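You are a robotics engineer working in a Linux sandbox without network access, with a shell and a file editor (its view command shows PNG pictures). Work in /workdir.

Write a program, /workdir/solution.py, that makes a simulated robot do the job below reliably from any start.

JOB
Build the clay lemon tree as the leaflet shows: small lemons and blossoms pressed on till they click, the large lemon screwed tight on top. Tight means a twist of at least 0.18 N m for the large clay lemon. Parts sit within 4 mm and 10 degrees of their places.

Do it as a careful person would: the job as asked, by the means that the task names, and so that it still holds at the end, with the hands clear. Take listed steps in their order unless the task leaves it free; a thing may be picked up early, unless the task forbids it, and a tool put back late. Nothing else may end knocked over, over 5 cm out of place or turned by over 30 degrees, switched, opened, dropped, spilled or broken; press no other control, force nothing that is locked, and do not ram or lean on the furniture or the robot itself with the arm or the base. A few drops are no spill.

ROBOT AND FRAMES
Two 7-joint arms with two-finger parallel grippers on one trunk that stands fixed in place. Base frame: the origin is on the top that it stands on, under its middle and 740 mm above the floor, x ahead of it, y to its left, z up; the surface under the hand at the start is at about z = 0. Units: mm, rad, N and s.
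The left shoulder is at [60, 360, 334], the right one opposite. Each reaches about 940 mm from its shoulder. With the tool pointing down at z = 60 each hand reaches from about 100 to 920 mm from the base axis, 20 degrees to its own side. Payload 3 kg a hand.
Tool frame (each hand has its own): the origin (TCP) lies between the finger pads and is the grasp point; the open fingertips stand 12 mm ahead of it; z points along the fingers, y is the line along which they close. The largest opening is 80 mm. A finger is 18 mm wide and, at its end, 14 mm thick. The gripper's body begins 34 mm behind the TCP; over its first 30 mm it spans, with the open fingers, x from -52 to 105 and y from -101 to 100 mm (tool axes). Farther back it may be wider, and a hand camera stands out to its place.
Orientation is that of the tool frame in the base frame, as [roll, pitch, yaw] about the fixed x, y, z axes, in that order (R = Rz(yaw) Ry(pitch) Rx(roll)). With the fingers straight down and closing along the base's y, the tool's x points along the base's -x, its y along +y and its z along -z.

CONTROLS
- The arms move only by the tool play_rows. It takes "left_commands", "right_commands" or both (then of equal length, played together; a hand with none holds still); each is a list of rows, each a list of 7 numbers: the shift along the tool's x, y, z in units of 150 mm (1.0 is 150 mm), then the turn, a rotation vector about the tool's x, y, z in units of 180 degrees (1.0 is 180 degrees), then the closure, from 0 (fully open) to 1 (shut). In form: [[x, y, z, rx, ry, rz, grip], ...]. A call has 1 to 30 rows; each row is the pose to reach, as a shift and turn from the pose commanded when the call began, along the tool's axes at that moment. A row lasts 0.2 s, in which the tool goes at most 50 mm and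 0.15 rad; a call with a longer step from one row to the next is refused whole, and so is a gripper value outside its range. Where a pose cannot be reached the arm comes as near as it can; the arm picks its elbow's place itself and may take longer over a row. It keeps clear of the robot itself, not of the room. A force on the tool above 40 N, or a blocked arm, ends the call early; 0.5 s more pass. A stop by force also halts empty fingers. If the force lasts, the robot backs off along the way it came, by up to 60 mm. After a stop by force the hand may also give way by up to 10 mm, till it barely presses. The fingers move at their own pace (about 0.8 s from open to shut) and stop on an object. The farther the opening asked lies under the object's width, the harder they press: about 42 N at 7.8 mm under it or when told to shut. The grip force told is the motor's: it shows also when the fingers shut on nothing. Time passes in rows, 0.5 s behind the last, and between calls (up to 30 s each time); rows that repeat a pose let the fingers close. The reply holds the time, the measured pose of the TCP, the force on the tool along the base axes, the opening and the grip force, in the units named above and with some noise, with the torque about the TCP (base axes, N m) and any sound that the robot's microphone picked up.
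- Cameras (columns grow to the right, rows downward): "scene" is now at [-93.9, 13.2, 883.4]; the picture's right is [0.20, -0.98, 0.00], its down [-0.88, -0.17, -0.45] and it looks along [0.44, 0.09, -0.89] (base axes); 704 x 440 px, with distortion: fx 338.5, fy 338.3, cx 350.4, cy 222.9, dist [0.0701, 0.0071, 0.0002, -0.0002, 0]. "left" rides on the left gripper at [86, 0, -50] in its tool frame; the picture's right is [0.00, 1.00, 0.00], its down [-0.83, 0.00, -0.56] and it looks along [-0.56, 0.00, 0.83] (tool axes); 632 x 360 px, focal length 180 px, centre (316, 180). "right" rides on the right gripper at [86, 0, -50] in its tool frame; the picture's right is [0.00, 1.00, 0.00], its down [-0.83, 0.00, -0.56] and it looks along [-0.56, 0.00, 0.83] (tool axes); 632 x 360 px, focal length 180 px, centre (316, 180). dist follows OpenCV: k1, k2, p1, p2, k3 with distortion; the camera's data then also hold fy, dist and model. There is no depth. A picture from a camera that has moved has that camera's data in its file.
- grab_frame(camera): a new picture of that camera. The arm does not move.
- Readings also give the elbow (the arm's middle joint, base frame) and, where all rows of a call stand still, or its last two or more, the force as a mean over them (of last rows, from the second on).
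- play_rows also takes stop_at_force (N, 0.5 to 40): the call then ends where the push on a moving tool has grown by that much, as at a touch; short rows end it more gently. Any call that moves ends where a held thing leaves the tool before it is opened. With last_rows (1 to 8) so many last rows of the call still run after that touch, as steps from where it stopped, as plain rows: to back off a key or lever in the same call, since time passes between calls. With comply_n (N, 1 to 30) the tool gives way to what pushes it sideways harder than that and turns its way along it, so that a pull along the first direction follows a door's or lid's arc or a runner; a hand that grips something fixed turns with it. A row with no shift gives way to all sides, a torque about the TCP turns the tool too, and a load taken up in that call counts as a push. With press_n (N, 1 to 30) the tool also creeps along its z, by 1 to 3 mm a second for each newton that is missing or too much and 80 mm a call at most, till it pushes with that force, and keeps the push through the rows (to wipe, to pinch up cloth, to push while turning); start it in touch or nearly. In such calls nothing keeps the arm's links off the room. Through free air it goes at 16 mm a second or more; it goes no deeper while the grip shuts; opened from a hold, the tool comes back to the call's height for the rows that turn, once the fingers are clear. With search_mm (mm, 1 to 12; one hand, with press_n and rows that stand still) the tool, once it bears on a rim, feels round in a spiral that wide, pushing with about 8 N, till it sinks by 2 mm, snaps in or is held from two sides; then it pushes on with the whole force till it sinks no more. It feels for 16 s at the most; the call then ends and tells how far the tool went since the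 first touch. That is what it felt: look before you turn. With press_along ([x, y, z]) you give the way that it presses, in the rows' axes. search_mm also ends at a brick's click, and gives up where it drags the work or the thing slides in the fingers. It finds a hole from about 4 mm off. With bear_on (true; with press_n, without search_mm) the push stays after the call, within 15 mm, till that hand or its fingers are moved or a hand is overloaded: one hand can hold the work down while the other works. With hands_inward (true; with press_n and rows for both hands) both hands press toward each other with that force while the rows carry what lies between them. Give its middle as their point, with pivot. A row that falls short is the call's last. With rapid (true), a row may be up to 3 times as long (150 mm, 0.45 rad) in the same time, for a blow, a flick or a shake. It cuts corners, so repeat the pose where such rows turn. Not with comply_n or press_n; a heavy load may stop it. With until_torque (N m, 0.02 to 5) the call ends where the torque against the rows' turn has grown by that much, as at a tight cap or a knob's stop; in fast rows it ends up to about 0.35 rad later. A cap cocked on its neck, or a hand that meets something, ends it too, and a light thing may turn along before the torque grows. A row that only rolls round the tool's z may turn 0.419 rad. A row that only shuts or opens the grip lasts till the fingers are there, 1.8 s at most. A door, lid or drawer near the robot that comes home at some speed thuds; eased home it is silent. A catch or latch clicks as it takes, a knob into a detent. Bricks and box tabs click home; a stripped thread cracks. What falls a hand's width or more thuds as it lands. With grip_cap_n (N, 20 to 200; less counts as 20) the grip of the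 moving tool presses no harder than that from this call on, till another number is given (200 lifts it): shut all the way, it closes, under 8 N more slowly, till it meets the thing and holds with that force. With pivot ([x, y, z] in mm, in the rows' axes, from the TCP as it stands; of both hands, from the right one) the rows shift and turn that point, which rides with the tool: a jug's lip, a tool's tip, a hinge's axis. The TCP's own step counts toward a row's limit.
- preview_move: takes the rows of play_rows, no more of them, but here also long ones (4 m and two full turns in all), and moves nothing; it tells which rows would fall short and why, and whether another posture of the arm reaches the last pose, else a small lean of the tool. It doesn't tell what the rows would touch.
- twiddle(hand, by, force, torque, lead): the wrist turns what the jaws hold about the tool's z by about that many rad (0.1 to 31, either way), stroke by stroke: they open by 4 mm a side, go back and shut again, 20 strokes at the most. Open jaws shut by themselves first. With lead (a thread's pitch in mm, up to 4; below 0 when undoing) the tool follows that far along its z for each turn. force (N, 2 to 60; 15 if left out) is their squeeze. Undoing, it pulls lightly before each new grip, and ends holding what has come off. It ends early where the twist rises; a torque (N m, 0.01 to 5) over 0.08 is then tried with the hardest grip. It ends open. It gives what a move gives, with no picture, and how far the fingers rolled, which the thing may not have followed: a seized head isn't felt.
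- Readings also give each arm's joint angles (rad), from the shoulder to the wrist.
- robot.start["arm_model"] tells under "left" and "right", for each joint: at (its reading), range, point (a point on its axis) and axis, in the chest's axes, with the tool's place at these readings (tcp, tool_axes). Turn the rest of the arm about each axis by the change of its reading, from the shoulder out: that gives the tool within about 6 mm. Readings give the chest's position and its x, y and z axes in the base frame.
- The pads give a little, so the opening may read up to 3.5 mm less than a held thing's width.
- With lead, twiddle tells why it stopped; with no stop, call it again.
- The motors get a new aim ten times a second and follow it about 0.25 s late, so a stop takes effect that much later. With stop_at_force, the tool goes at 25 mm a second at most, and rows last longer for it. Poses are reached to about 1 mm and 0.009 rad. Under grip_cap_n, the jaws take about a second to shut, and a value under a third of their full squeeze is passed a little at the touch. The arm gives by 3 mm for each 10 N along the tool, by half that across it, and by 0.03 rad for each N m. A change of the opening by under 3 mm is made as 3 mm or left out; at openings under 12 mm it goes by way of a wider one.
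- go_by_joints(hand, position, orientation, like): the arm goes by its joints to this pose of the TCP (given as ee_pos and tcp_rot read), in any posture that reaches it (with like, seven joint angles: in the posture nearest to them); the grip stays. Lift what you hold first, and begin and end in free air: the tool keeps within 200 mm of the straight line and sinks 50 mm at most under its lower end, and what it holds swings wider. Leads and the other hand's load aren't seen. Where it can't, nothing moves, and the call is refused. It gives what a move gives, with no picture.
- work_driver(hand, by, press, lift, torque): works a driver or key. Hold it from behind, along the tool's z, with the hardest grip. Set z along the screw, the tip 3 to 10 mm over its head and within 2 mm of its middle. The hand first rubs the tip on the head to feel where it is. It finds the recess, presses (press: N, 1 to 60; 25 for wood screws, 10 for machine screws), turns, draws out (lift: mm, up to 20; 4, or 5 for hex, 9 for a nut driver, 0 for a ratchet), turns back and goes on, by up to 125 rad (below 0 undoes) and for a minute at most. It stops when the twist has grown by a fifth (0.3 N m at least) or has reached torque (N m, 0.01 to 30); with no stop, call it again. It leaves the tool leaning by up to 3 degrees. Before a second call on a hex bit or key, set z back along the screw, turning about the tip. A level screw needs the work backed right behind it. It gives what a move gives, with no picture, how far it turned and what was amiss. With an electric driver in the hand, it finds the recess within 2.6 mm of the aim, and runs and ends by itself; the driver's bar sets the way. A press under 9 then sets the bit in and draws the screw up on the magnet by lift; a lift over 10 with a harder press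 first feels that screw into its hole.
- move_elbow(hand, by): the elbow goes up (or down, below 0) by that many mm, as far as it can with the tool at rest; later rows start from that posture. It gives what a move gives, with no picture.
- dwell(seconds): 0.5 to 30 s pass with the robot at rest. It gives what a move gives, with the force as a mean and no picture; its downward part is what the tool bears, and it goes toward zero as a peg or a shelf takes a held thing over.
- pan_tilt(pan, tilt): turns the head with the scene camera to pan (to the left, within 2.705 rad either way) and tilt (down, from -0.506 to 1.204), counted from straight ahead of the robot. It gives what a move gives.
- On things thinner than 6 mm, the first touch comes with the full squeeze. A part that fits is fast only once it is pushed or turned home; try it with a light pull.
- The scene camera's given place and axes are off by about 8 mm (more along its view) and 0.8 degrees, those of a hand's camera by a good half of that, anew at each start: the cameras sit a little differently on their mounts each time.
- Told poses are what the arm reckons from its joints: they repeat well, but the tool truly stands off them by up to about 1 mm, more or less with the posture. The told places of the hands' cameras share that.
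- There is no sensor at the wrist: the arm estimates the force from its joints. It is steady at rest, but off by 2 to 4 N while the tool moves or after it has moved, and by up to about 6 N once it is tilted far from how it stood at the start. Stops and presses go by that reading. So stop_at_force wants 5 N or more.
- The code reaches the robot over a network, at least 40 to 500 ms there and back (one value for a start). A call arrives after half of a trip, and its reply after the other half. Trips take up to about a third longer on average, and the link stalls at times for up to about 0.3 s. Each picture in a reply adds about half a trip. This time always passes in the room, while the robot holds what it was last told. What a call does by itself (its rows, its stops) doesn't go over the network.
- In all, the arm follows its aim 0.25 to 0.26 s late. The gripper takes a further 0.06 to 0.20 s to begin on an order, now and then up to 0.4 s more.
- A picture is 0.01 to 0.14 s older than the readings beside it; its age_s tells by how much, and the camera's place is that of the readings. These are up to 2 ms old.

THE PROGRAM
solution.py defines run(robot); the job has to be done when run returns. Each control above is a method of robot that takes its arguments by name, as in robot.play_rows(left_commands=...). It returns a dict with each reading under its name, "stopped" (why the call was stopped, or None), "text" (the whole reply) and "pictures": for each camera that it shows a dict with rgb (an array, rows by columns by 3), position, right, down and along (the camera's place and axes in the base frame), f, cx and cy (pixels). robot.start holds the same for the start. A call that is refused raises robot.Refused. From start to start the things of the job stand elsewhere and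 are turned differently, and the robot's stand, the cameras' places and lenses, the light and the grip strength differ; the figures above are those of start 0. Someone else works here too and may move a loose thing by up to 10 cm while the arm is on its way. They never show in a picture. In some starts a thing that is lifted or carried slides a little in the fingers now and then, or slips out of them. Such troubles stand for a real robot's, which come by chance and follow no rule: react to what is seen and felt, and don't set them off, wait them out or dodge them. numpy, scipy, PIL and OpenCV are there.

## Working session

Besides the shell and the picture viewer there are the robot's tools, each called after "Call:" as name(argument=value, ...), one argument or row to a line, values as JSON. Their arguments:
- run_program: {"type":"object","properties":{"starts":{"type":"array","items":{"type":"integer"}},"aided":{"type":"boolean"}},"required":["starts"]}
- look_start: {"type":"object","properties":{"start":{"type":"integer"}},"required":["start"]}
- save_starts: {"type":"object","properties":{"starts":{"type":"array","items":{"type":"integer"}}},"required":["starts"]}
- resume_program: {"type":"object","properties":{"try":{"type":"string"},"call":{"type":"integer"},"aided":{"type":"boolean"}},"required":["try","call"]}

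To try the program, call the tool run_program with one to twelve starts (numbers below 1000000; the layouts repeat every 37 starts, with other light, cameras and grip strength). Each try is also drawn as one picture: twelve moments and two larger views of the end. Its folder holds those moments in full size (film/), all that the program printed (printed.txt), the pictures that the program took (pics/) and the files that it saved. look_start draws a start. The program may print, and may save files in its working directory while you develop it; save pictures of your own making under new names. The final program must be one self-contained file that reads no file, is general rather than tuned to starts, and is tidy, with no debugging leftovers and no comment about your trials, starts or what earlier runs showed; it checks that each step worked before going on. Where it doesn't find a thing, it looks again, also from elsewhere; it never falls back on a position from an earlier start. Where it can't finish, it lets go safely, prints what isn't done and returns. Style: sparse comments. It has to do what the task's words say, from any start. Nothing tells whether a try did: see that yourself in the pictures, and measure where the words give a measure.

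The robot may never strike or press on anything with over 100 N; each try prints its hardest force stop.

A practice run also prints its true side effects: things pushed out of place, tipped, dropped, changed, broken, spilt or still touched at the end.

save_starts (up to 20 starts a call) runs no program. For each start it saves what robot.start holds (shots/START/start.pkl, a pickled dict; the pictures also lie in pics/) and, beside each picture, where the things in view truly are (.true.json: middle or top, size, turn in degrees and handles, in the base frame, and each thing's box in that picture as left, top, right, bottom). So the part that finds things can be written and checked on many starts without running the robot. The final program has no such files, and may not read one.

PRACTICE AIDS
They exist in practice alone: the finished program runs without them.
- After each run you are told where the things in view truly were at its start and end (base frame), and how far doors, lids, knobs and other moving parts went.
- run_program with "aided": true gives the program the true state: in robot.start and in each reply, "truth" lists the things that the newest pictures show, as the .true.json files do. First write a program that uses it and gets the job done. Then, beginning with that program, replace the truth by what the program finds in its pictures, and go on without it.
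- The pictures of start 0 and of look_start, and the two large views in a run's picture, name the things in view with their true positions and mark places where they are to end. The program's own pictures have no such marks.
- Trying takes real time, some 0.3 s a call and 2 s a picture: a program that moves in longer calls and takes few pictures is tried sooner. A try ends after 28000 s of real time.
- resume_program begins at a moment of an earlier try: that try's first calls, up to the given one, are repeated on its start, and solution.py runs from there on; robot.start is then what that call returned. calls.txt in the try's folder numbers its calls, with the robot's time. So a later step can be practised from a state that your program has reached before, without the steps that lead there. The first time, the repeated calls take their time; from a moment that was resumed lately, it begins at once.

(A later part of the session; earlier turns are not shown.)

Call:
run_program(
  starts=[630,631,632,633,634,637,639,641,642,651,659,662],
)

```text
start 630: the program ran to its end; ended at 1381 s after 747 calls; force stops 0; side effects: none; picture: runs/049_start630/film.png
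truly, at the start (base frame, mm): majolica pot middle [365.0, 68.0, 100.0], turned 174.0 degrees; long trunk piece middle [296.0, 443.0, 11.0], turned -9.0 degrees; long trunk piece middle [217.0, 324.0, 27.0], turned -91.0 degrees; short trunk piece middle [366.0, 431.0, 11.0], turned 5.0 degrees; large leafy branch middle [369.0, 293.0, 19.0], turned -91.0 degrees; small leafy branch middle [424.0, -316.0, 19.0], turned 77.0 degrees; small clay lemon middle [447.0, -85.0, 25.0], turned 77.0 degrees; small clay lemon middle [270.0, -178.0, 31.0], turned -90.0 degrees; small clay lemon middle [270.0, -236.0, 31.0], turned -90.0 degrees; small clay lemon middle [270.0, -294.0, 31.0], turned -90.0 degrees; white clay blossom middle [200.0, -83.0, 20.0], turned 85.0 degrees; white clay blossom middle [212.0, -178.0, 20.0], turned -90.0 degrees; white clay blossom middle [212.0, -236.0, 20.0], turned -90.0 degrees; white clay blossom middle [220.0, -312.0, 20.0], turned -33.0 degrees; small clay lemon middle [328.0, -120.0, 31.0], turned -90.0 degrees; small clay lemon middle [241.0, -140.0, 24.0], turned -130.0 degrees
truly, at the end (base frame, mm): majolica pot middle [365.0, 68.0, 100.0], turned 174.0 degrees; long trunk piece middle [365.0, 68.0, 132.0], turned -48.0 degrees; short trunk piece middle [365.0, 68.0, 177.0], turned -126.0 degrees; large leafy branch middle [366.0, 67.0, 106.0], turned -95.0 degrees; small leafy branch middle [365.0, 68.0, 160.0], turned 83.0 degrees; small clay lemon middle [319.0, 73.0, 181.0], turned -165.0 degrees; small clay lemon middle [419.0, 112.0, 127.0], turned -73.0 degrees; small clay lemon middle [410.0, 14.0, 127.0], turned -30.0 degrees; small clay lemon middle [321.0, 121.0, 127.0], turned 31.0 degrees; white clay blossom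 middle [372.0, 141.0, 116.0], turned -22.0 degrees; white clay blossom middle [292.0, 74.0, 116.0], turned 138.0 degrees; white clay blossom middle [359.0, -6.0, 116.0], turned 15.0 degrees; white clay blossom middle [439.0, 61.0, 116.0], turned 30.0 degrees; small clay lemon middle [411.0, 62.0, 181.0], turned -136.0 degrees; small clay lemon middle [371.0, 113.0, 181.0], turned -1.0 degrees; small clay lemon middle [312.0, 23.0, 127.0], turned 1.0 degrees
The lemon tree is built.

start 631: the program ran to its end; ended at 1529 s after 855 calls; force stops 0; side effects: none; picture: runs/049_start631/film.png
truly, at the start (base frame, mm): majolica pot middle [309.0, 25.0, 100.0], turned -162.0 degrees; long trunk piece middle [228.0, 406.0, 27.0], turned 92.0 degrees; long trunk piece middle [243.0, 316.0, 27.0], turned -111.0 degrees; short trunk piece middle [213.0, 264.0, 18.0], turned -91.0 degrees; large leafy branch middle [366.0, 291.0, 19.0], turned -91.0 degrees; small leafy branch middle [472.0, -270.0, 19.0], turned -81.0 degrees; small clay lemon middle [183.0, -352.0, 15.0], turned -125.0 degrees; small clay lemon middle [270.0, -178.0, 31.0], turned -90.0 degrees; small clay lemon middle [374.0, -303.0, 25.0], turned -145.0 degrees; small clay lemon middle [304.0, -317.0, 25.0], turned -1.0 degrees; white clay blossom middle [240.0, -121.0, 20.0], turned 125.0 degrees; white clay blossom middle [212.0, -178.0, 20.0], turned -90.0 degrees; white clay blossom middle [212.0, -236.0, 20.0], turned -90.0 degrees; white clay blossom middle [194.0, -283.0, 20.0], turned 100.0 degrees; small clay lemon middle [300.0, -105.0, 25.0], turned 82.0 degrees; small clay lemon middle [328.0, -178.0, 31.0], turned -90.0 degrees
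truly, at the end (base frame, mm): majolica pot middle [309.0, 25.0, 100.0], turned -164.0 degrees; long trunk piece middle [308.0, 25.0, 132.0], turned 5.0 degrees; short trunk piece middle [308.0, 24.0, 177.0], turned -120.0 degrees; large leafy branch middle [309.0, 25.0, 106.0], turned -74.0 degrees; small leafy branch middle [309.0, 25.0, 160.0], turned -74.0 degrees; small clay lemon middle [264.0, 12.0, 181.0], turned -167.0 degrees; small clay lemon middle [370.0, -9.0, 127.0], turned -166.0 degrees; small clay lemon middle [353.0, 37.0, 181.0], turned 177.0 degrees; small clay lemon middle [343.0, 86.0, 127.0], turned 43.0 degrees; white clay blossom middle [238.0, 5.0, 116.0], turned 48.0 degrees; white clay blossom middle [289.0, 97.0, 116.0], turned 73.0 degrees; white clay blossom middle [380.0, 45.0, 116.0], turned 14.0 degrees; white clay blossom middle [329.0, -46.0, 116.0], turned 81.0 degrees; small clay lemon middle [296.0, 69.0, 181.0], turned 43.0 degrees; small clay lemon middle [275.0, -36.0, 127.0], turned -138.0 degrees; small clay lemon middle [321.0, -20.0, 181.0], turned -76.0 degrees
The lemon tree is built.

start 632: the program ran to its end; ended at 1175 s after 710 calls; force stops 0; side effects: none; picture: runs/049_start632/film.png
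truly, at the start (base frame, mm): majolica pot middle [319.0, 41.0, 100.0], turned 116.0 degrees; long trunk piece middle [243.0, 271.0, 27.0], turned -141.0 degrees; long trunk piece middle [255.0, 383.0, 27.0], turned 16.0 degrees; short trunk piece middle [324.0, 460.0, 9.0], turned -66.0 degrees; large leafy branch middle [368.0, 303.0, 19.0], turned -90.0 degrees; small leafy branch middle [384.0, -292.0, 19.0], turned -64.0 degrees; small clay lemon middle [270.0, -120.0, 31.0], turned -90.0 degrees; small clay lemon middle [198.0, -126.0, 25.0], turned 80.0 degrees; small clay lemon middle [265.0, -207.0, 25.0], turned 155.0 degrees; small clay lemon middle [270.0, -294.0, 31.0], turned -90.0 degrees; white clay blossom middle [203.0, -61.0, 10.0], turned 42.0 degrees; white clay blossom middle [187.0, -189.0, 20.0], turned 176.0 degrees; white clay blossom middle [212.0, -236.0, 20.0], turned -90.0 degrees; white clay blossom middle [212.0, -294.0, 20.0], turned -90.0 degrees; small clay lemon middle [328.0, -120.0, 31.0], turned -90.0 degrees; small clay lemon middle [436.0, -179.0, 25.0], turned -115.0 degrees
truly, at the end (base frame, mm): majolica pot middle [319.0, 41.0, 100.0], turned 116.0 degrees; long trunk piece middle [320.0, 41.0, 132.0], turned 10.0 degrees; short trunk piece middle [319.0, 41.0, 177.0], turned 34.0 degrees; large leafy branch middle [320.0, 41.0, 106.0], turned -65.0 degrees; small leafy branch middle [320.0, 41.0, 160.0], turned 26.0 degrees; small clay lemon middle [254.0, 65.0, 127.0], turned -77.0 degrees; small clay lemon middle [361.0, 61.0, 181.0], turned -10.0 degrees; small clay lemon middle [278.0, 21.0, 181.0], turned -120.0 degrees; small clay lemon middle [296.0, -25.0, 127.0], turned -62.0 degrees; white clay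 blossom middle [289.0, 108.0, 116.0], turned -27.0 degrees; white clay blossom middle [387.0, 72.0, 116.0], turned 168.0 degrees; white clay blossom middle [253.0, 10.0, 116.0], turned -46.0 degrees; white clay blossom middle [351.0, -26.0, 116.0], turned 44.0 degrees; small clay lemon middle [385.0, 17.0, 127.0], turned -151.0 degrees; small clay lemon middle [300.0, 82.0, 181.0], turned 46.0 degrees; small clay lemon middle [344.0, 107.0, 127.0], turned -76.0 degrees
The lemon tree is built.

start 633: the program ran to its end; ended at 1543 s after 842 calls; force stops 0; side effects: none; picture: runs/049_start633/film.png
truly, at the start (base frame, mm): majolica pot middle [358.0, 79.0, 100.0], turned 162.0 degrees; long trunk piece middle [241.0, 303.0, 27.0], turned 64.0 degrees; long trunk piece middle [312.0, 428.0, 27.0], turned 97.0 degrees; short trunk piece middle [254.0, 374.0, 18.0], turned 106.0 degrees; large leafy branch middle [368.0, 308.0, 19.0], turned -91.0 degrees; small leafy branch middle [418.0, -306.0, 19.0], turned -66.0 degrees; small clay lemon middle [270.0, -120.0, 31.0], turned -90.0 degrees; small clay lemon middle [310.0, -187.0, 24.0], turned -14.0 degrees; small clay lemon middle [302.0, -244.0, 25.0], turned -92.0 degrees; small clay lemon middle [300.0, -296.0, 25.0], turned 143.0 degrees; white clay blossom middle [190.0, -94.0, 20.0], turned -107.0 degrees; white clay blossom middle [146.0, -189.0, 11.0], turned -80.0 degrees; white clay blossom middle [212.0, -236.0, 20.0], turned -90.0 degrees; white clay blossom middle [161.0, -281.0, 10.0], turned 125.0 degrees; small clay lemon middle [349.0, -108.0, 25.0], turned 173.0 degrees; small clay lemon middle [440.0, -181.0, 25.0], turned -144.0 degrees
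truly, at the end (base frame, mm): majolica pot middle [358.0, 79.0, 100.0], turned 162.0 degrees; long trunk piece middle [358.0, 79.0, 78.0], turned 58.0 degrees; short trunk piece middle [358.0, 79.0, 177.0], turned 32.0 degrees; large leafy branch middle [358.0, 79.0, 106.0], turned -108.0 degrees; small leafy branch middle [358.0, 79.0, 160.0], turned -17.0 degrees; small clay lemon middle [390.0, 16.0, 127.0], turned -61.0 degrees; small clay lemon middle [344.0, 35.0, 181.0], turned -165.0 degrees; small clay lemon middle [371.0, 123.0, 181.0], turned 45.0 degrees; small clay lemon middle [314.0, 92.0, 181.0], turned -165.0 degrees; white clay blossom middle [428.0, 56.0, 116.0], turned -163.0 degrees; white clay blossom middle [288.0, 101.0, 116.0], turned -153.0 degrees; white clay blossom middle [335.0, 8.0, 116.0], turned -76.0 degrees; white clay blossom middle [381.0, 149.0, 116.0], turned -141.0 degrees; small clay lemon middle [402.0, 65.0, 181.0], turned -59.0 degrees; small clay lemon middle [326.0, 141.0, 127.0], turned -180.0 degrees; small clay lemon middle [296.0, 47.0, 127.0], turned -76.0 degrees
Trying again: the fingers met something at the small lemon
The lemon tree is built.

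start 634: the program ran to its end; ended at 1033 s after 620 calls; force stops 0; side effects: none; picture: runs/049_start634/film.png
truly, at the start (base frame, mm): majolica pot middle [292.0, 45.0, 100.0], turned 87.0 degrees; long trunk piece middle [227.0, 451.0, 18.0], turned 136.0 degrees; long trunk piece middle [279.0, 443.0, 11.0], turned 177.0 degrees; short trunk piece middle [216.0, 274.0, 18.0], turned -90.0 degrees; large leafy branch middle [368.0, 303.0, 19.0], turned -90.0 degrees; small leafy branch middle [436.0, -295.0, 19.0], turned -161.0 degrees; small clay lemon middle [270.0, -120.0, 31.0], turned -90.0 degrees; small clay lemon middle [222.0, -192.0, 25.0], turned -177.0 degrees; small clay lemon middle [311.0, -231.0, 25.0], turned -152.0 degrees; small clay lemon middle [270.0, -294.0, 31.0], turned -90.0 degrees; white clay blossom middle [194.0, -85.0, 20.0], turned -92.0 degrees; white clay blossom middle [377.0, -157.0, 20.0], turned 11.0 degrees; white clay blossom middle [212.0, -236.0, 20.0], turned -90.0 degrees; white clay blossom middle [193.0, -283.0, 20.0], turned 13.0 degrees; small clay lemon middle [328.0, -120.0, 31.0], turned -90.0 degrees; small clay lemon middle [328.0, -178.0, 31.0], turned -90.0 degrees
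truly, at the end (base frame, mm): majolica pot middle [292.0, 45.0, 100.0], turned 88.0 degrees; long trunk piece middle [292.0, 45.0, 78.0], turned -121.0 degrees; long trunk piece middle [291.0, 46.0, 132.0], turned 66.0 degrees; short trunk piece middle [292.0, 46.0, 177.0], turned -77.0 degrees; large leafy branch middle [292.0, 45.0, 106.0], turned -92.0 degrees; small leafy branch middle [292.0, 45.0, 160.0], turned -91.0 degrees; small clay lemon middle [344.0, 92.0, 127.0], turned 15.0 degrees; small clay lemon middle [291.0, -1.0, 181.0], turned 75.0 degrees; small clay lemon middle [338.0, 44.0, 181.0], turned 17.0 degrees; small clay lemon middle [245.0, 97.0, 127.0], turned 75.0 degrees; white clay blossom middle [366.0, 42.0, 116.0], turned 139.0 degrees; white clay blossom middle [289.0, -29.0, 116.0], turned 57.0 degrees; white clay blossom middle [218.0, 48.0, 116.0], turned 77.0 degrees; white clay blossom middle [295.0, 119.0, 116.0], turned 29.0 degrees; small clay lemon middle [339.0, -7.0, 127.0], turned -90.0 degrees; small clay lemon middle [241.0, -2.0, 127.0], turned -91.0 degrees
The lemon tree is built.

start 637: the program ran to its end; ended at 1248 s after 751 calls; force stops 0; side effects: none; picture: runs/049_start637/film.png
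truly, at the start (base frame, mm): majolica pot middle [369.0, 59.0, 100.0], turned 112.0 degrees; long trunk piece middle [216.0, 390.0, 27.0], turned -90.0 degrees; long trunk piece middle [274.0, 417.0, 27.0], turned 17.0 degrees; short trunk piece middle [222.0, 305.0, 18.0], turned -7.0 degrees; large leafy branch middle [368.0, 303.0, 19.0], turned -90.0 degrees; small leafy branch middle [437.0, -292.0, 19.0], turned 47.0 degrees; small clay lemon middle [266.0, -112.0, 31.0], turned -89.0 degrees; small clay lemon middle [185.0, -155.0, 25.0], turned -61.0 degrees; small clay lemon middle [437.0, -161.0, 25.0], turned 16.0 degrees; small clay lemon middle [228.0, -277.0, 24.0], turned 163.0 degrees; white clay blossom middle [167.0, -94.0, 10.0], turned -42.0 degrees; white clay blossom middle [214.0, -210.0, 20.0], turned 162.0 degrees; white clay blossom middle [324.0, -308.0, 20.0], turned -157.0 degrees; white clay blossom middle [198.0, -294.0, 20.0], turned 119.0 degrees; small clay lemon middle [324.0, -111.0, 31.0], turned -89.0 degrees; small clay lemon middle [325.0, -169.0, 31.0], turned -89.0 degrees
truly, at the end (base frame, mm): majolica pot middle [370.0, 58.0, 100.0], turned 112.0 degrees; long trunk piece middle [369.0, 58.0, 132.0], turned 98.0 degrees; short trunk piece middle [370.0, 58.0, 177.0], turned -75.0 degrees; large leafy branch middle [370.0, 58.0, 106.0], turned -68.0 degrees; small leafy branch middle [370.0, 59.0, 160.0], turned 22.0 degrees; small clay lemon middle [434.0, 30.0, 127.0], turned -134.0 degrees; small clay lemon middle [387.0, 16.0, 181.0], turned -60.0 degrees; small clay lemon middle [306.0, 86.0, 127.0], turned 91.0 degrees; small clay lemon middle [352.0, 101.0, 181.0], turned -45.0 degrees; white clay blossom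 middle [343.0, 127.0, 116.0], turned 76.0 degrees; white clay blossom middle [397.0, -11.0, 116.0], turned 111.0 degrees; white clay blossom middle [301.0, 31.0, 116.0], turned 170.0 degrees; white clay blossom middle [439.0, 86.0, 116.0], turned 111.0 degrees; small clay lemon middle [398.0, 122.0, 127.0], turned 76.0 degrees; small clay lemon middle [342.0, -6.0, 127.0], turned -90.0 degrees; small clay lemon middle [327.0, 41.0, 181.0], turned -151.0 degrees
The lemon tree is built.

start 639: the program ran to its end; ended at 1702 s after 914 calls; force stops 0; side effects: none; picture: runs/049_start639/film.png
truly, at the start (base frame, mm): majolica pot middle [303.0, 85.0, 100.0], turned -83.0 degrees; long trunk piece middle [199.0, 386.0, 27.0], turned -168.0 degrees; short trunk piece middle [186.0, 322.0, 18.0], turned -29.0 degrees; large leafy branch middle [321.0, 322.0, 19.0], turned -5.0 degrees; small leafy branch middle [415.0, -303.0, 19.0], turned 35.0 degrees; small clay lemon middle [104.0, -81.0, 15.0], turned -166.0 degrees; small clay lemon middle [220.0, -178.0, 31.0], turned -90.0 degrees; small clay lemon middle [220.0, -236.0, 31.0], turned -90.0 degrees; small clay lemon middle [277.0, -218.0, 25.0], turned 142.0 degrees; white clay blossom middle [162.0, -120.0, 20.0], turned -90.0 degrees; white clay blossom middle [141.0, -170.0, 20.0], turned -55.0 degrees; white clay blossom middle [162.0, -236.0, 20.0], turned -90.0 degrees; white clay blossom middle [164.0, -317.0, 20.0], turned 9.0 degrees; small clay lemon middle [251.0, -108.0, 25.0], turned -20.0 degrees; small clay lemon middle [397.0, -132.0, 25.0], turned 126.0 degrees; small clay lemon middle [336.0, -120.0, 31.0], turned -90.0 degrees
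truly, at the end (base frame, mm): majolica pot middle [303.0, 85.0, 100.0], turned -83.0 degrees; long trunk piece middle [303.0, 85.0, 78.0], turned -98.0 degrees; long trunk piece middle [304.0, 85.0, 132.0], turned 150.0 degrees; short trunk piece middle [304.0, 85.0, 177.0], turned -74.0 degrees; large leafy branch middle [303.0, 85.0, 106.0], turned 7.0 degrees; small leafy branch middle [304.0, 85.0, 160.0], turned -173.0 degrees; small clay lemon middle [350.0, 91.0, 181.0], turned 30.0 degrees; small clay lemon middle [248.0, 128.0, 127.0], turned -150.0 degrees; small clay lemon middle [260.0, 29.0, 127.0], turned -61.0 degrees; small clay lemon middle [258.0, 79.0, 181.0], turned -14.0 degrees; white clay blossom middle [377.0, 94.0, 116.0], turned -27.0 degrees; white clay blossom middle [313.0, 11.0, 116.0], turned 60.0 degrees; white clay blossom middle [230.0, 75.0, 116.0], turned 179.0 degrees; white clay blossom middle [294.0, 158.0, 116.0], turned 47.0 degrees; small clay lemon middle [310.0, 39.0, 181.0], turned -76.0 degrees; small clay lemon middle [298.0, 131.0, 181.0], turned 30.0 degrees
The lemon tree is built.

start 641: the program ran to its end; ended at 1532 s after 714 calls; force stops 0; side effects: none; picture: runs/049_start641/film.png
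truly, at the start (base frame, mm): majolica pot middle [329.0, 46.0, 100.0], turned 168.0 degrees; long trunk piece middle [337.0, 448.0, 11.0], turned 0.0 degrees; long trunk piece middle [216.0, 332.0, 27.0], turned -90.0 degrees; short trunk piece middle [253.0, 274.0, 18.0], turned 40.0 degrees; large leafy branch middle [368.0, 303.0, 19.0], turned -90.0 degrees; small leafy branch middle [404.0, -312.0, 19.0], turned 146.0 degrees; small clay lemon middle [270.0, -120.0, 31.0], turned -90.0 degrees; small clay lemon middle [270.0, -178.0, 31.0], turned -90.0 degrees; small clay lemon middle [270.0, -236.0, 31.0], turned -90.0 degrees; small clay lemon middle [270.0, -294.0, 31.0], turned -90.0 degrees; white clay blossom middle [190.0, -92.0, 20.0], turned -19.0 degrees; white clay blossom middle [145.0, -164.0, 11.0], turned 14.0 degrees; white clay blossom middle [212.0, -236.0, 20.0], turned -90.0 degrees; white clay blossom middle [212.0, -294.0, 20.0], turned -90.0 degrees; small clay lemon middle [452.0, -87.0, 25.0], turned 127.0 degrees; small clay lemon middle [328.0, -178.0, 31.0], turned -90.0 degrees
truly, at the end (base frame, mm): majolica pot middle [329.0, 46.0, 100.0], turned 168.0 degrees; short trunk piece middle [329.0, 46.0, 177.0], turned 28.0 degrees; large leafy branch middle [330.0, 46.0, 106.0], turned -102.0 degrees; small leafy branch middle [330.0, 46.0, 160.0], turned 167.0 degrees; small clay lemon middle [291.0, 104.0, 127.0], turned -47.0 degrees; small clay lemon middle [271.0, 7.0, 127.0], turned -61.0 degrees; small clay lemon middle [374.0, 36.0, 181.0], turned -71.0 degrees; small clay lemon middle [388.0, 84.0, 127.0], turned -104.0 degrees; white clay blossom middle [345.0, 118.0, 116.0], turned 180.0 degrees; white clay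 blossom middle [257.0, 61.0, 116.0], turned -148.0 degrees; white clay blossom middle [402.0, 30.0, 116.0], turned -43.0 degrees; white clay blossom middle [314.0, -27.0, 116.0], turned -107.0 degrees; small clay lemon middle [285.0, 56.0, 181.0], turned -149.0 degrees; small clay lemon middle [368.0, -13.0, 127.0], turned -30.0 degrees; small clay lemon middle [319.0, 1.0, 181.0], turned -166.0 degrees; small clay lemon middle [340.0, 91.0, 181.0], turned 76.0 degrees
The lemon tree is built.

start 642: the program ran to its end; ended at 1240 s after 702 calls; force stops 0; side effects: none; picture: runs/049_start642/film.png
truly, at the start (base frame, mm): majolica pot middle [359.0, -35.0, 100.0], turned 30.0 degrees; long trunk piece middle [279.0, 272.0, 27.0], turned 155.0 degrees; long trunk piece middle [266.0, 232.0, 27.0], turned -90.0 degrees; short trunk piece middle [266.0, 174.0, 18.0], turned -90.0 degrees; large leafy branch middle [417.0, 226.0, 19.0], turned -15.0 degrees; small leafy branch middle [448.0, -371.0, 19.0], turned -90.0 degrees; small clay lemon middle [320.0, -220.0, 31.0], turned -90.0 degrees; small clay lemon middle [320.0, -278.0, 31.0], turned -90.0 degrees; small clay lemon middle [320.0, -336.0, 31.0], turned -90.0 degrees; small clay lemon middle [320.0, -424.0, 24.0], turned -123.0 degrees; white clay blossom middle [235.0, -213.0, 20.0], turned -69.0 degrees; white clay blossom middle [262.0, -278.0, 20.0], turned -90.0 degrees; white clay blossom middle [533.0, -355.0, 11.0], turned 81.0 degrees; white clay blossom middle [237.0, -400.0, 20.0], turned 179.0 degrees; small clay lemon middle [378.0, -220.0, 31.0], turned -90.0 degrees; small clay lemon middle [378.0, -278.0, 31.0], turned -90.0 degrees
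truly, at the end (base frame, mm): majolica pot middle [359.0, -36.0, 100.0], turned 31.0 degrees; long trunk piece middle [358.0, -36.0, 132.0], turned 23.0 degrees; short trunk piece middle [359.0, -35.0, 177.0], turned -164.0 degrees; large leafy branch middle [359.0, -36.0, 106.0], turned -59.0 degrees; small leafy branch middle [359.0, -36.0, 160.0], turned 31.0 degrees; small clay lemon middle [427.0, -53.0, 127.0], turned -150.0 degrees; small clay lemon middle [292.0, -18.0, 127.0], turned 180.0 degrees; small clay lemon middle [382.0, -75.0, 181.0], turned -76.0 degrees; small clay lemon middle [335.0, 4.0, 181.0], turned 120.0 degrees; white clay blossom middle [397.0, -100.0, 116.0], turned -60.0 degrees; white clay blossom middle [322.0, 28.0, 116.0], turned -60.0 degrees; white clay blossom middle [423.0, 2.0, 116.0], turned 143.0 degrees; white clay blossom middle [296.0, -73.0, 116.0], turned 81.0 degrees; small clay lemon middle [342.0, -104.0, 127.0], turned -106.0 degrees; small clay lemon middle [377.0, 32.0, 127.0], turned -60.0 degrees; small clay lemon middle [398.0, -12.0, 181.0], turned 30.0 degrees
Trying again: the long trunk piece did not come up
The lemon tree is built.

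start 651: the program ran to its end; ended at 1257 s after 715 calls; force stops 0; side effects: none; picture: runs/049_start651/film.png
truly, at the start (base frame, mm): majolica pot middle [282.0, 53.0, 100.0], turned 15.0 degrees; long trunk piece middle [243.0, 442.0, 18.0], turned -107.0 degrees; long trunk piece middle [235.0, 349.0, 27.0], turned 16.0 degrees; short trunk piece middle [299.0, 456.0, 9.0], turned 101.0 degrees; large leafy branch middle [358.0, 272.0, 19.0], turned -88.0 degrees; small leafy branch middle [367.0, -282.0, 19.0], turned -3.0 degrees; small clay lemon middle [431.0, -35.0, 16.0], turned 79.0 degrees; small clay lemon middle [452.0, -322.0, 25.0], turned -167.0 degrees; small clay lemon middle [270.0, -236.0, 31.0], turned -90.0 degrees; small clay lemon middle [270.0, -294.0, 31.0], turned -90.0 degrees; white clay blossom middle [207.0, -100.0, 20.0], turned 106.0 degrees; white clay blossom middle [203.0, -184.0, 20.0], turned -30.0 degrees; white clay blossom middle [272.0, -167.0, 20.0], turned 93.0 degrees; white clay blossom middle [200.0, -315.0, 20.0], turned -172.0 degrees; small clay lemon middle [287.0, -115.0, 25.0], turned -71.0 degrees; small clay lemon middle [455.0, -190.0, 25.0], turned -86.0 degrees
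truly, at the end (base frame, mm): majolica pot middle [282.0, 53.0, 100.0], turned 15.0 degrees; long trunk piece middle [282.0, 53.0, 132.0], turned -48.0 degrees; short trunk piece middle [282.0, 53.0, 177.0], turned 176.0 degrees; large leafy branch middle [283.0, 53.0, 106.0], turned -76.0 degrees; small leafy branch middle [282.0, 53.0, 160.0], turned -75.0 degrees; small clay lemon middle [271.0, 98.0, 181.0], turned -106.0 degrees; small clay lemon middle [222.0, 89.0, 127.0], turned 60.0 degrees; small clay lemon middle [343.0, 18.0, 127.0], turned -45.0 degrees; small clay lemon middle [247.0, -7.0, 127.0], turned -47.0 degrees; white clay blossom middle [264.0, 125.0, 116.0], turned -129.0 degrees; white clay blossom middle [301.0, -18.0, 116.0], turned -151.0 degrees; white clay blossom middle [354.0, 72.0, 116.0], turned 51.0 degrees; white clay blossom middle [211.0, 35.0, 116.0], turned 62.0 degrees; small clay lemon middle [238.0, 42.0, 181.0], turned -151.0 degrees; small clay lemon middle [327.0, 65.0, 181.0], turned 30.0 degrees; small clay lemon middle [318.0, 113.0, 127.0], turned -76.0 degrees
The lemon tree is built.

start 659: the program ran to its end; ended at 32 s after 27 calls; force stops 0; side effects: none; picture: runs/049_start659/film.png
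truly, at the start (base frame, mm): majolica pot middle [378.0, 71.0, 100.0], turned -126.0 degrees; long trunk piece middle [230.0, 383.0, 27.0], turned -78.0 degrees; long trunk piece middle [258.0, 452.0, 18.0], turned -93.0 degrees; short trunk piece middle [223.0, 335.0, 18.0], turned -138.0 degrees; large leafy branch middle [342.0, 288.0, 19.0], turned -92.0 degrees; small leafy branch middle [380.0, -315.0, 19.0], turned -89.0 degrees; small clay lemon middle [242.0, -121.0, 24.0], turned 180.0 degrees; small clay lemon middle [267.0, -177.0, 31.0], turned -87.0 degrees; small clay lemon middle [354.0, -155.0, 24.0], turned 40.0 degrees; small clay lemon middle [274.0, -293.0, 31.0], turned -87.0 degrees; white clay blossom middle [192.0, -90.0, 20.0], turned 14.0 degrees; white clay blossom middle [182.0, -171.0, 20.0], turned -136.0 degrees; white clay blossom middle [213.0, -238.0, 20.0], turned -87.0 degrees; white clay blossom middle [223.0, -322.0, 20.0], turned 149.0 degrees; small clay lemon middle [365.0, -107.0, 25.0], turned 10.0 degrees; small clay lemon middle [539.0, -281.0, 16.0], turned 169.0 degrees
truly, at the end (base frame, mm): majolica pot middle [378.0, 71.0, 100.0], turned -126.0 degrees; long trunk piece middle [230.0, 383.0, 27.0], turned -78.0 degrees; long trunk piece middle [258.0, 452.0, 18.0], turned -93.0 degrees; short trunk piece middle [223.0, 335.0, 18.0], turned -138.0 degrees; large leafy branch middle [342.0, 288.0, 19.0], turned -92.0 degrees; small leafy branch middle [380.0, -315.0, 19.0], turned -89.0 degrees; small clay lemon middle [242.0, -121.0, 24.0], turned 180.0 degrees; small clay lemon middle [267.0, -177.0, 31.0], turned -87.0 degrees; small clay lemon middle [354.0, -155.0, 24.0], turned 40.0 degrees; small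 clay lemon middle [274.0, -293.0, 31.0], turned -87.0 degrees; white clay blossom middle [192.0, -90.0, 20.0], turned 14.0 degrees; white clay blossom middle [182.0, -171.0, 20.0], turned -136.0 degrees; white clay blossom middle [213.0, -238.0, 20.0], turned -87.0 degrees; white clay blossom middle [223.0, -322.0, 20.0], turned 149.0 degrees; small clay lemon middle [365.0, -107.0, 25.0], turned 10.0 degrees; small clay lemon middle [539.0, -281.0, 16.0], turned 169.0 degrees
Not finished: the right camera could not be calibrated. Still to do: long trunk piece, large branch, small lemon, small lemon, small lemon, small lemon, blossom, blossom, blossom, blossom, long trunk piece, small branch, small lemon, small lemon, small lemon, small lemon, short trunk piece, large lemon, tightening the large lemon.

start 662: the program ran to its end; ended at 3343 s after 1712 calls; force stops 0; side effects: none; picture: runs/049_start662/film.png
truly, at the start (base frame, mm): majolica pot middle [318.0, 70.0, 100.0], turned 101.0 degrees; long trunk piece middle [324.0, 458.0, 18.0], turned 59.0 degrees; long trunk piece middle [216.0, 332.0, 27.0], turned -90.0 degrees; short trunk piece middle [245.0, 451.0, 9.0], turned 59.0 degrees; large leafy branch middle [368.0, 303.0, 19.0], turned -90.0 degrees; small leafy branch middle [367.0, -281.0, 19.0], turned -178.0 degrees; small clay lemon middle [270.0, -120.0, 31.0], turned -90.0 degrees; small clay lemon middle [191.0, -129.0, 25.0], turned -154.0 degrees; small clay lemon middle [270.0, -236.0, 31.0], turned -90.0 degrees; small clay lemon middle [270.0, -294.0, 31.0], turned -90.0 degrees; white clay blossom middle [226.0, -32.0, 11.0], turned -67.0 degrees; white clay blossom middle [188.0, -185.0, 20.0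], turned -169.0 degrees; white clay blossom middle [512.0, -277.0, 11.0], turned -120.0 degrees; white clay blossom middle [198.0, -313.0, 20.0], turned -139.0 degrees; small clay lemon middle [328.0, -120.0, 31.0], turned -90.0 degrees; small clay lemon middle [442.0, -124.0, 25.0], turned 10.0 degrees
truly, at the end (base frame, mm): majolica pot middle [318.0, 70.0, 100.0], turned 101.0 degrees; long trunk piece middle [324.0, 458.0, 18.0], turned 59.0 degrees; long trunk piece middle [318.0, 70.0, 78.0], turned 11.0 degrees; short trunk piece middle [245.0, 451.0, 9.0], turned 59.0 degrees; large leafy branch middle [318.0, 70.0, 106.0], turned -78.0 degrees; small leafy branch middle [367.0, -280.0, 19.0], turned -178.0 degrees; small clay lemon middle [271.0, -118.0, 31.0], turned -90.0 degrees; small clay lemon middle [191.0, -127.0, 25.0], turned -154.0 degrees; small clay lemon middle [404.0, 394.0, 31.0], turned 64.0 degrees; small clay lemon middle [164.0, -65.0, 22.0], turned -147.0 degrees; white clay blossom middle [226.0, -32.0, 11.0], turned -67.0 degrees; white clay blossom middle [188.0, -183.0, 20.0], turned -169.0 degrees; white clay blossom middle [512.0, -277.0, 11.0], turned -120.0 degrees; white clay blossom middle [198.0, -311.0, 20.0], turned -140.0 degrees; small clay lemon middle [329.0, -119.0, 31.0], turned -90.0 degrees; small clay lemon middle [443.0, -123.0, 25.0], turned 10.0 degrees
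Trying again: the small lemon is held the wrong way round
Trying again: the small lemon does not lie as it did
Trying again: the small lemon is held the wrong way round
Trying again: the small lemon does not lie as it did
Trying again: the small lemon did not click
Trying again: the small lemon does not lie as it did
Trying again: the small lemon does not lie as it did
Trying again: the small lemon does not lie as it did
Trying again: the small lemon does not lie as it did
Trying again: the small lemon does not lie as it did
Not finished: too many tries failed. Still to do: small lemon, small lemon, small lemon, small lemon, blossom, blossom, blossom, blossom, long trunk piece, small branch, small lemon, small lemon, small lemon, small lemon, short trunk piece, large lemon, tightening the large lemon.
```

```bash
cd /workdir && ls runs/049_start659/pics | head -40 && cat runs/049_start659/calls.txt && cat src/e_calib.py
```

```text
000_left.json
000_left.png
000_right.json
000_right.png
000_scene.json
000_scene.png
009_scene.json
009_scene.png
015_right.json
015_right.png
019_right.json
019_right.png
024_right.json
024_right.png
029_right.json
029_right.png
1 0.8 s play_rows
2 2.2 s play_rows
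3 3.0 s play_rows
4 4.6 s play_rows
5 6.5 s go_by_joints
6 8.3 s go_by_joints
7 9.6 s pan_tilt
8 9.7 s grab_frame
9 10.8 s play_rows
10 13.6 s go_by_joints
11 15.5 s go_by_joints
12 16.3 s play_rows
13 16.4 s grab_frame
14 17.4 s play_rows
15 18.7 s go_by_joints
16 19.5 s play_rows
17 19.6 s grab_frame
18 20.7 s play_rows
19 22.4 s go_by_joints
20 23.2 s play_rows
21 23.3 s grab_frame
22 24.5 s play_rows
23 26.0 s go_by_joints
24 26.9 s play_rows
25 27.0 s grab_frame
26 29.9 s go_by_joints
27 31.5 s go_by_joints

# ---------------------------------------------------------------- hand cameras

def hand_screens(tool, gap):
    """Corners of the parts of a hand that stand in its own camera's picture."""
    middles, halves, rounding = hand_boxes(gap)
    fingers = [middles[i] + CORNERS * (halves[i] + rounding[i] + 0.4) for i in range(-6, 0)]
    return [tool @ corners for corners in fingers + [brick((0, -101, -40), (20, 101, -33))]]


def features(view):
    grey = cv2.cvtColor(view.rgb, cv2.COLOR_RGB2GRAY)
    grey = cv2.normalize(cv2.GaussianBlur(grey, (0, 0), 0.5), None, 0, 255, cv2.NORM_MINMAX)
    sift = cv2.SIFT_create(1500, contrastThreshold=0.015, enable_precise_upscale=True)
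    points, looks = sift.detectAndCompute(grey, cv2.erode(np.uint8(view.cover > 0), np.ones((21, 21), np.uint8)))
    if looks is None or len(points) < 2:
        return np.zeros((0, 2)), None
    return np.array([k.pt for k in points]), np.sqrt(looks / looks.sum(1, keepdims=True))


def calibrate(views):
    """How the camera truly sits on its mount, from the same spots seen in several pictures."""
    found = [features(v) for v in views]
    first, second, rays = [], [], []
    for i, j in itertools.combinations([k for k, f in enumerate(found) if f[1] is not None], 2):
        for best, rival in cv2.BFMatcher().knnMatch(found[i][1], found[j][1], k=2):
            if best.distance < 0.8 * rival.distance:
                first.append(i)
                second.append(j)
                rays.append([(*(found[k][0][n] - views[k].centre) / views[k].f, 1)
                             for k, n in ((i, best.queryIdx), (j, best.trainIdx))])
    if len(rays) < 60:
        raise Trouble('too few spots to calibrate the camera')
    first, second, rays = np.array(first), np.array(second), np.array(rays)
    spread = np.concatenate([[0.01] * 3, [5.0] * 3, np.tile([0.0008] * 3 + [0.35] * 3, len(views))])

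    def misses(x):
        shifts = (x * spread).reshape(-1, 6)
        mount, *own = [Pose(s[3:], turn(s[:3])) for s in shifts]
        poses = [v.told @ mount @ o for v, o in zip(views, own)]
        p, R = np.array([c.p for c in poses]), np.array([c.R for c in poses])
        a, b = np.einsum('nij,nj->ni', R[first], rays[:, 0]), np.einsum('nij,nj->ni', R[second], rays[:, 1])
        base = p[second] - p[first]
        slope_a = np.einsum('nij,ni->nj', R[first], np.cross(b, base))[:, :2]
        slope_b = np.einsum('nij,ni->nj', R[second], np.cross(base, a))[:, :2]
        return (a * np.cross(b, base)).sum(1) / np.hypot(norm(slope_a), norm(slope_b)) * views[0].f

    x = np.zeros(len(spread))
    for gate in (10, 6, 3, 1.5, 1, 0.8, 0.8):
        miss = misses(x)
        weight = (np.abs(miss) < 2 * gate) / np.sqrt(1 + (3 * miss / gate) ** 2) / max(gate / 2, 0.6)
        J = np.column_stack([(misses(x + d) - miss) / 0.01 for d in np.eye(len(x)) * 0.01]) * weight[:, None]
        x -= np.linalg.solve(J.T @ J + np.eye(len(x)), J.T @ (miss * weight) + x)
    agreeing = np.abs(misses(x)) < 0.8
    doubt = np.sqrt(np.diag(np.linalg.inv(J.T @ J + np.eye(len(x))))) * spread
    if agreeing.sum() < 50:
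        raise Trouble('the pictures do not agree on the camera')
    shift = (x * spread)[:6]
    return Pose(shift[3:], turn(shift[:3])), doubt[3:6].max()
```

```bash
cd /workdir && cat src/j_rig.py && cat dev/lib.py && cat dev/seq.py
```

```text
# ---------------------------------------------------------------- keeping track of the table

SURVEY = [((480, 270), 420, 0, 0), ((300, 250), 350, 0, 25), ((330, 100), 410, 60, 0),
          ((350, 200), 390, -80, 10), ((200, 130), 400, -170, 5), ((180, 160), 380, -25, 50)]


class Rig:
    def __init__(self, robot):
        self.robot, self.state = robot, dict(robot.start)
        self.room = Room()
        self.loose, self.tree = [], []
        self.arms = [Arm(self, 'left'), Arm(self, 'right')]
        self.random = np.random.default_rng(1)

    def call(self, name, **arguments):
        try:
            reply = getattr(self.robot, name)(**arguments)
        except self.robot.Refused as refusal:
            raise NoWay(f'refused: {refusal}') from refusal
        self.state.update(reply)
        return reply

    def obstacles(self, but=None):
        return np.vstack([self.room.edges()] + [part.balls for part in self.loose + self.tree if part is not but])

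    def overview(self):
        """Parks both arms and finds the room and the pot roughly, with the head's camera."""
        for arm in self.arms:
            arm.set_gap(OPEN)
            arm.line(Pose((400, arm.side * max(200, abs(arm.pose.p[1])), max(420, arm.pose.p[2])), DOWN))
        for arm in self.arms:
            arm.park()
        self.call('pan_tilt', pan=0.0, tilt=1.15)
        view = View(self.robot.grab_frame(camera='scene')['pictures']['scene'])
        view.adjust(Pose(), white_balance([view]))
        self.room.corner = find_corner([view]) + (-20, 10, 0)
        self.room.pot = find_pot([view])

    def sweep(self, arm, vary):
        """Pictures of the arm's half of the table; with vary, from other places."""
        views = []
        arm.set_gap(OPEN)
        for (x, y), distance, yaw, lean in SURVEY:
            dx, dy, further, around = vary * self.random.uniform((-90, -90, -110, -40), (60, 150, 0, 40))
            target = np.array([x + dx, arm.side * (y + dy), 0])
            for rise in (0, 50, 100):
                tool = arm.aim(target, distance + further + rise, arm.side * deg(yaw + around), deg(lean))
                if arm.hand_gaps(tool.p[None], tool.R[None], OPEN, self.obstacles())[0] > 30:
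                    with contextlib.suppress(NoWay):
                        arm.travel(tool)
                        views.append(arm.look())
                    break
        return views

    def calibrated_sweep(self, arm):
        views = []
        for attempt in range(4):
            views += self.sweep(arm, attempt > 0)
            with contextlib.suppress(Trouble):
                arm.correction, doubt = calibrate(views)
                if doubt < 1.3:
                    arm.balance = white_balance(views)
                    for view in views:
                        view.adjust(arm.correction, arm.balance)
                    return views
        raise Trouble(f'the {arm.name} camera could not be calibrated')

    def measure(self):
        views = [view for arm in self.arms[::-1] for view in self.calibrated_sweep(arm)]
        self.room.corner = find_corner(views)
        self.room.leaflet = find_leaflet(views, self.room)
        self.survey(views)

    def survey(self, views=None):
        """Finds the pot, the boards and the parts that are not on the tree yet."""
        found, last_seen = [], self.loose
        for attempt in range(4):
            views = views or [view for arm in sorted(self.arms, key=lambda a: a.parked)
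                              for view in self.sweep(arm, attempt > 0)]
            if not views:
                raise NoWay('no arm can be brought over the table')
            if not attempt:
                self.locate_pot(views)
                self.room.boards = [board for board in find_boards(views, self.room) if board.score > 0.15]
            for view, part in itertools.product(views, self.tree):
                for _, points in part.shape.pieces:
                    view.screen(part.pose @ points)
            found, views = find_parts(views, self.room, self.tree, found, last_seen), None
            self.loose = found + [part for part in last_seen if not any(overlap(part, p) for p in found)]
            if sum(part.score > SURE for part in found) + len(self.tree) == sum(KIT.values()):
                break
        self.loose = found
        for part in [part for part in found if part.score < SURE]:
            try:
                self.inspect(part)
            except Gone:
                self.loose.remove(part)
        self.search_tree()

    def search_tree(self):
        """Looks on the tree for the small parts that were not found on the table."""
        for shape in lacking(self.loose + self.tree):
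            if not shape.pegs:
                top = max([POT_TOP] + [part.centre[2] for part in self.tree if part.shape.pegs])
                views = self.close_views(self.room.pot.pose.p + Z * top, 5)
                stray = find_stray(shape, views, self.room.pot, self.tree)
                if stray.score > 0.37 and not any(overlap(stray, other) for other in self.loose + self.tree):
                    self.loose.append(stray)

    def locate_pot(self, views):
        near = fit(self.room.pot, views, (8, 8, 0.5), 0.002, 0.2, (10, 7, 4, 2, 1.5), self.tree)
        pot = max(near, find_pot(views, self.tree), key=lambda p: p.score + 0.1 * (p is near))
        if pot.score < 0.15:
            raise Trouble('the pot was not found')
        quarters = np.round((self.room.pot.pose.yaw - pot.pose.yaw) / QUARTERS[1])
        move_together([self.room.pot] + self.tree, pot.pose @ Pose(R=turn(Z * quarters * QUARTERS[1])))

    def close_views(self, target, count=2, earlier=()):
        views = list(earlier)
        for _ in range(count + 3):
            option = plan_view(self.arms, target, self.obstacles(), views)
            if option is not NOTHING and option.arm.approach(option):
                views.append(option.arm.look())
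            if option is NOTHING or len(views) == count:
                break
        return views

    def inspect(self, part):
        """Measures a loose part and its neighbours from close by, till it is clear how it lies."""
        for arm in self.arms:
            if arm.gap < 70:
                arm.set_gap(OPEN)
        others, views, seen = [other for other in self.loose + self.tree if other is not part], [], part
        for count in (2, 3, 4):
            views, before = self.close_views(seen.centre, count, views), seen
            if not views:
                return
            seen = refit(before, views, others)
            seen = settle(seen, views, self.room, nearby(seen, others))
            if seen.score < 0.3 or any(overlap(seen, other) for other in others):
                raise Gone(f'the {part.shape.name} is not where it was')
            steady = norm(seen.centre - before.centre) < 5 and np.abs(deg(part.shape.tilts) - seen.tilt).min() < 0.03
            ends_known = end_support(seen, views) > (0.9 if part.shape in LEMONS and seen.lies else -1)
            if len(views) > 1 and steady and ends_known:
                break
        part.pose, part.score = seen.pose, seen.score
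        for other in self.loose:
            if other is not part and norm(other.centre - part.centre) < 70:
                seen = fit(other, views, 2, 0.1, 0.2, (3, 2), [part])
                other.pose = seen.pose if seen.score > 0.4 else other.pose

    def crowding(self, spots, part):
        """The cost of having the part at each of the spots."""
        room = np.minimum(ball_gaps(spots[:, None] + Z * 15, np.zeros(1), self.obstacles(part)),
                          self.room.wall_distance(spots + Z * 60) - 40)
        room -= part.shape.half[0]
        from_rod = norm((spots - self.room.pot.pose.p)[:, :2])
        from_arms = np.min([norm((spots - arm.shoulder)[:, :2]) for arm in self.arms], 0)
        cost = np.maximum(50 - room, 0) / 8 + np.maximum(240 - from_rod, 0) / 15 + np.maximum(280 - from_arms, 0) / 30
        cost += np.maximum(160 - from_arms, 0) / 5 + np.maximum(200 - self.room.wall_distance(spots + Z * 160), 0) / 60
        return np.where((room > 8) & (spots[:, 0] > self.room.corner[0] + 120), cost, np.inf)

    def free_spots(self, part):
        """Open, flat places away from the tree, the nearest first."""
        spots = GRID[::5, ::5].reshape(-1, 3)
        spots = spots[(spots[:, 0] > 150) & (spots[:, 0] < 480) & (np.abs(spots[:, 1]) < 420)]
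        spots = spots + Z * self.room.floor(spots)[:, None]
        ring = lathe([(part.shape.half[0] + 14, 0)], sides=12)
        flat = np.all(self.room.floor(spots[:, None] + ring) == spots[:, 2:], 1)
        cost = np.where(flat, self.crowding(spots, part) + norm(spots - part.centre) / 400
                        + self.random.uniform(0, 0.5, len(spots)), np.inf)
        chosen = []
        while len(chosen) < 4 and np.isfinite(cost.min()):
            chosen.append((spots[cost.argmin()], cost.min()))
            cost[norm(spots - chosen[-1][0]) < 90] = np.inf
        return chosen
import pickle,time,glob,sys,os,json
for _f in sorted(glob.glob('/workdir/src/*.py')): exec(compile(open(_f).read(),_f,'exec'))
MOUNT=Pose((86,0,-50),np.array([[0,-0.8269,-0.5624],[1,0,0],[0,-0.5624,0.8269]]))
_st=pickle.load(open('/workdir/shots/0/start.pkl','rb'))
CH={h:Chain(_st['arm_model'][h],Pose(_st['chest position'],np.array(_st['chest axes']).T)) for h in('left','right')}
def bodyballs(h,q):
    sd=1 if h=='left' else -1; p,R,pts,ax=CH[h].forward(q); sh=CH[h].points[0]
    return np.vstack([balls(link_points(pts,ax,sd)[0],LINK_RADII),chain_of_balls(sh*(X+Y)+Z*20,sh,62,45)])
def loadview(f,corr=None,bal=None):
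    d=pickle.load(open(f,'rb')); v=View(d['pic']); h=d['hand']
    v.tool=v.told@MOUNT.inv(); v.gap=d['state'][h+'_finger_gap']; v.d=d
    v.fingers=hand_screens(v.tool,v.gap); v.screens=[ball_corners(b) for k in CH for b in bodyballs(k,d['state'][k+'_joint angles'])]
    v.adjust(corr or Pose(),np.ones(3) if bal is None else bal)
    return v
def overlay(shape,pose,v,S=5,pad=12,others=(),size=None):
    pts,n,col=outline(shape,pose,v,others)[:3]
    allp=v.project(pose@np.vstack([p for _,p in shape.pieces]))
    x0,y0=np.clip(allp.min(0)-pad,0,(600,330)).astype(int); x1,y1=np.clip(allp.max(0)+pad,20,(632,360)).astype(int)
    x1=max(x1,x0+10);y1=max(y1,y0+10)
    if size: S=size/max(x1-x0,y1-y0)
    im=cv2.resize(v.rgb[y0:y1,x0:x1,::-1],None,fx=S,fy=S,interpolation=cv2.INTER_CUBIC)
    if len(pts):
        for u in v.project(pose@pts):
            cv2.circle(im,tuple(((u-(x0,y0)+.5)*S).astype(int).tolist()),1,(255,0,255),-1)
    return im
def sheet(ims,out,cols):
    H=max(i.shape[0] for i in ims);W=max(i.shape[1] for i in ims)
    ims=[cv2.copyMakeBorder(i,0,H-i.shape[0],0,W-i.shape[1],0) for i in ims]
    while len(ims)%cols: ims.append(np.zeros_like(ims[0]))
    cv2.imwrite(out,np.vstack([np.hstack(ims[i:i+cols]) for i in range(0,len(ims),cols)]))
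def truth(n):
    seen={}
    for c in ('scene','left','right'):
        for t in json.load(open(f'/workdir/shots/{n%37}/pics/000_{c}.true.json'))['things']: seen[(t['name'],tuple(t['centre']))]=t
    return list(seen.values())
SURV={int(d.split('start')[1]):d for d in glob.glob('/workdir/runs/009_*')+glob.glob('/workdir/runs/010_*')}
def survey(n):
    c=f'/tmp/cal{n}.pkl'; cal=pickle.load(open(c,'rb')) if os.path.exists(c) else {}
    out=[]
    for h in('left','right'):
        vs=[loadview(f) for f in sorted(glob.glob(f'{SURV[n]}/c_{h}?.pkl'))]
        if h not in cal: k,d=calibrate(vs); cal[h]=(k.p,k.R,d)
        b=white_balance(vs)
        for v in vs: v.adjust(Pose(*cal[h][:2]),b)
        out+=vs
    pickle.dump(cal,open(c,'wb')); return out
SH={s.name:s for s in list(KIT)+[POT]}
def lv(run,n):
    d=pickle.load(open(f'{run}/v/{n:03d}.pkl','rb')); p,R=d['told']
    v=View(dict(rgb=cv2.imread(f'{run}/v/{n:03d}.png')[...,::-1],f=d['f'],cx=d['centre'][0]+.5,cy=d['centre'][1]+.5,position=p,right=R[:,0],down=R[:,1],along=R[:,2]))
    v.fingers=d['fingers']; v.screens=[ball_corners(b) for k,q in zip(CH,d['qs']) for b in bodyballs(k,q)]+list(d['screens'])
    v.adjust(Pose(*d['corr']),d['bal']); v.d=d; v.tool=Pose(*d['tool']); v.parts={}; nb=0
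    for k,name,p,R in d['parts']:
        if k=='board': sh=BOARDS[int(p[1]<0)]
        else: sh=SH[name]
        v.parts.setdefault(k,[]).append(Part(sh,Pose(p,R)))
    return v
def lsurvey(run,ids,last):
    ref={}
    for n in last: v=lv(run,n); ref[v.d['hand']]=v.d
    vs=[lv(run,n) for n in ids]
    for v in vs: r=ref[v.d['hand']]; v.adjust(Pose(*r['corr']),r['bal'])
    return vs
def load_ck(b,f):
    d=pickle.load(open(f,'rb')); b.room=Room(); b.room.corner=d['corner']; b.room.leaflet=d.get('leaflet',(d['corner'][1]-819,d['corner'][1]-371)); b.loose,b.tree=[],[]
    for k,name,p,R,sc,seat in d['parts']:
        if k=='pot': b.room.pot=Part(POT,Pose(p,R),sc)
        elif k=='board': b.room.boards.append(Part(BOARDS[int(p[1]<d['corner'][1]-600)],Pose(p,R),sc))
        else: getattr(b,k).append(Part(SH[name],Pose(p,R),sc,(b.tree[seat[0]],seat[1]) if seat else (None,None)))
    for a,(p,R,bal) in zip(b.arms,d['arms']): a.correction,a.balance=Pose(p,R),bal
    return d
def first_survey(run):
    import re
    last=int(re.search(r'< survey v(\d+)',open(run+'/log.txt').read()).group(1)); ck=pickle.load(open(run+'/ck1.pkl','rb'))
    vs=[lv(run,n) for n in range(last+1)]
    for v in vs: p,R,b=ck['arms'][v.d['hand']=='right']; v.adjust(Pose(p,R),b)
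    return vs,ck
def rawfiles(run): return sorted(glob.glob(run+'/pics/*.png'),key=lambda f:int(os.path.basename(f).split('_')[0]))
def raw0(f,gap=80):
    d=json.load(open(f[:-4]+'.json')); d['rgb']=cv2.imread(f)[...,::-1]; v=View(d); v.hand='left' if 'left' in os.path.basename(f) else 'right'
    v.tool=v.told@MOUNT.inv(); v.fingers=hand_screens(v.tool,gap); v.adjust(Pose(),np.ones(3)); return v
def raw(run,n,gap=80):
    c='/tmp/rawcal_'+os.path.basename(run)+'.pkl'
    if not os.path.exists(c):
        cal={}
        for h in('left','right'):
            vs=[raw0(f) for f in rawfiles(run)[3:] if h in os.path.basename(f)][:0] or [raw0(f) for f in [f for f in rawfiles(run)[3:] if h in os.path.basename(f)][:6]]
            k,_=calibrate(vs); cal[h]=(k.p,k.R,white_balance(vs))
        pickle.dump(cal,open(c,'wb'))
    v=raw0(glob.glob(f'{run}/pics/{n:03d}_*.png')[0],gap); p,R,b=pickle.load(open(c,'rb'))[v.hand]; v.adjust(Pose(p,R),b); return v
def ds(x): return f'{x.shape.name} c{x.centre.round(1)} t{np.degrees(x.tilt):.0f} h{np.degrees(np.arctan2(*x.pose.axis[1::-1])):.0f} s{x.score:.2f}'
# seq.py RUN t0 t1 : calls of an untraced run with picture numbers
import sys,glob,os
run=sys.argv[1]; t0,t1=map(float,sys.argv[2:4])
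fs=sorted(glob.glob(run+'/pics/*.png'),key=lambda f:int(os.path.basename(f).split('_')[0]))[3:]
k=0; out=[]; last=0
for l in open(run+'/calls.txt'):
    w=l.split(); n,t,c=int(w[0]),float(w[1]),w[3]
    s={'play_rows':'p%.0f'%(t-last),'go_by_joints':'g','preview_move':'?'}.get(c,c); last=t
    if c=='grab_frame': s=f'[{os.path.basename(fs[k])[:-4].replace("_left","L").replace("_right","R")}@{n},{t:.0f}s]'; k+=1
    if t0<t<t1: out.append(s+('!'+' '.join(w[4:])[:30] if w[4:] else ''))
print(' '.join(out))
```

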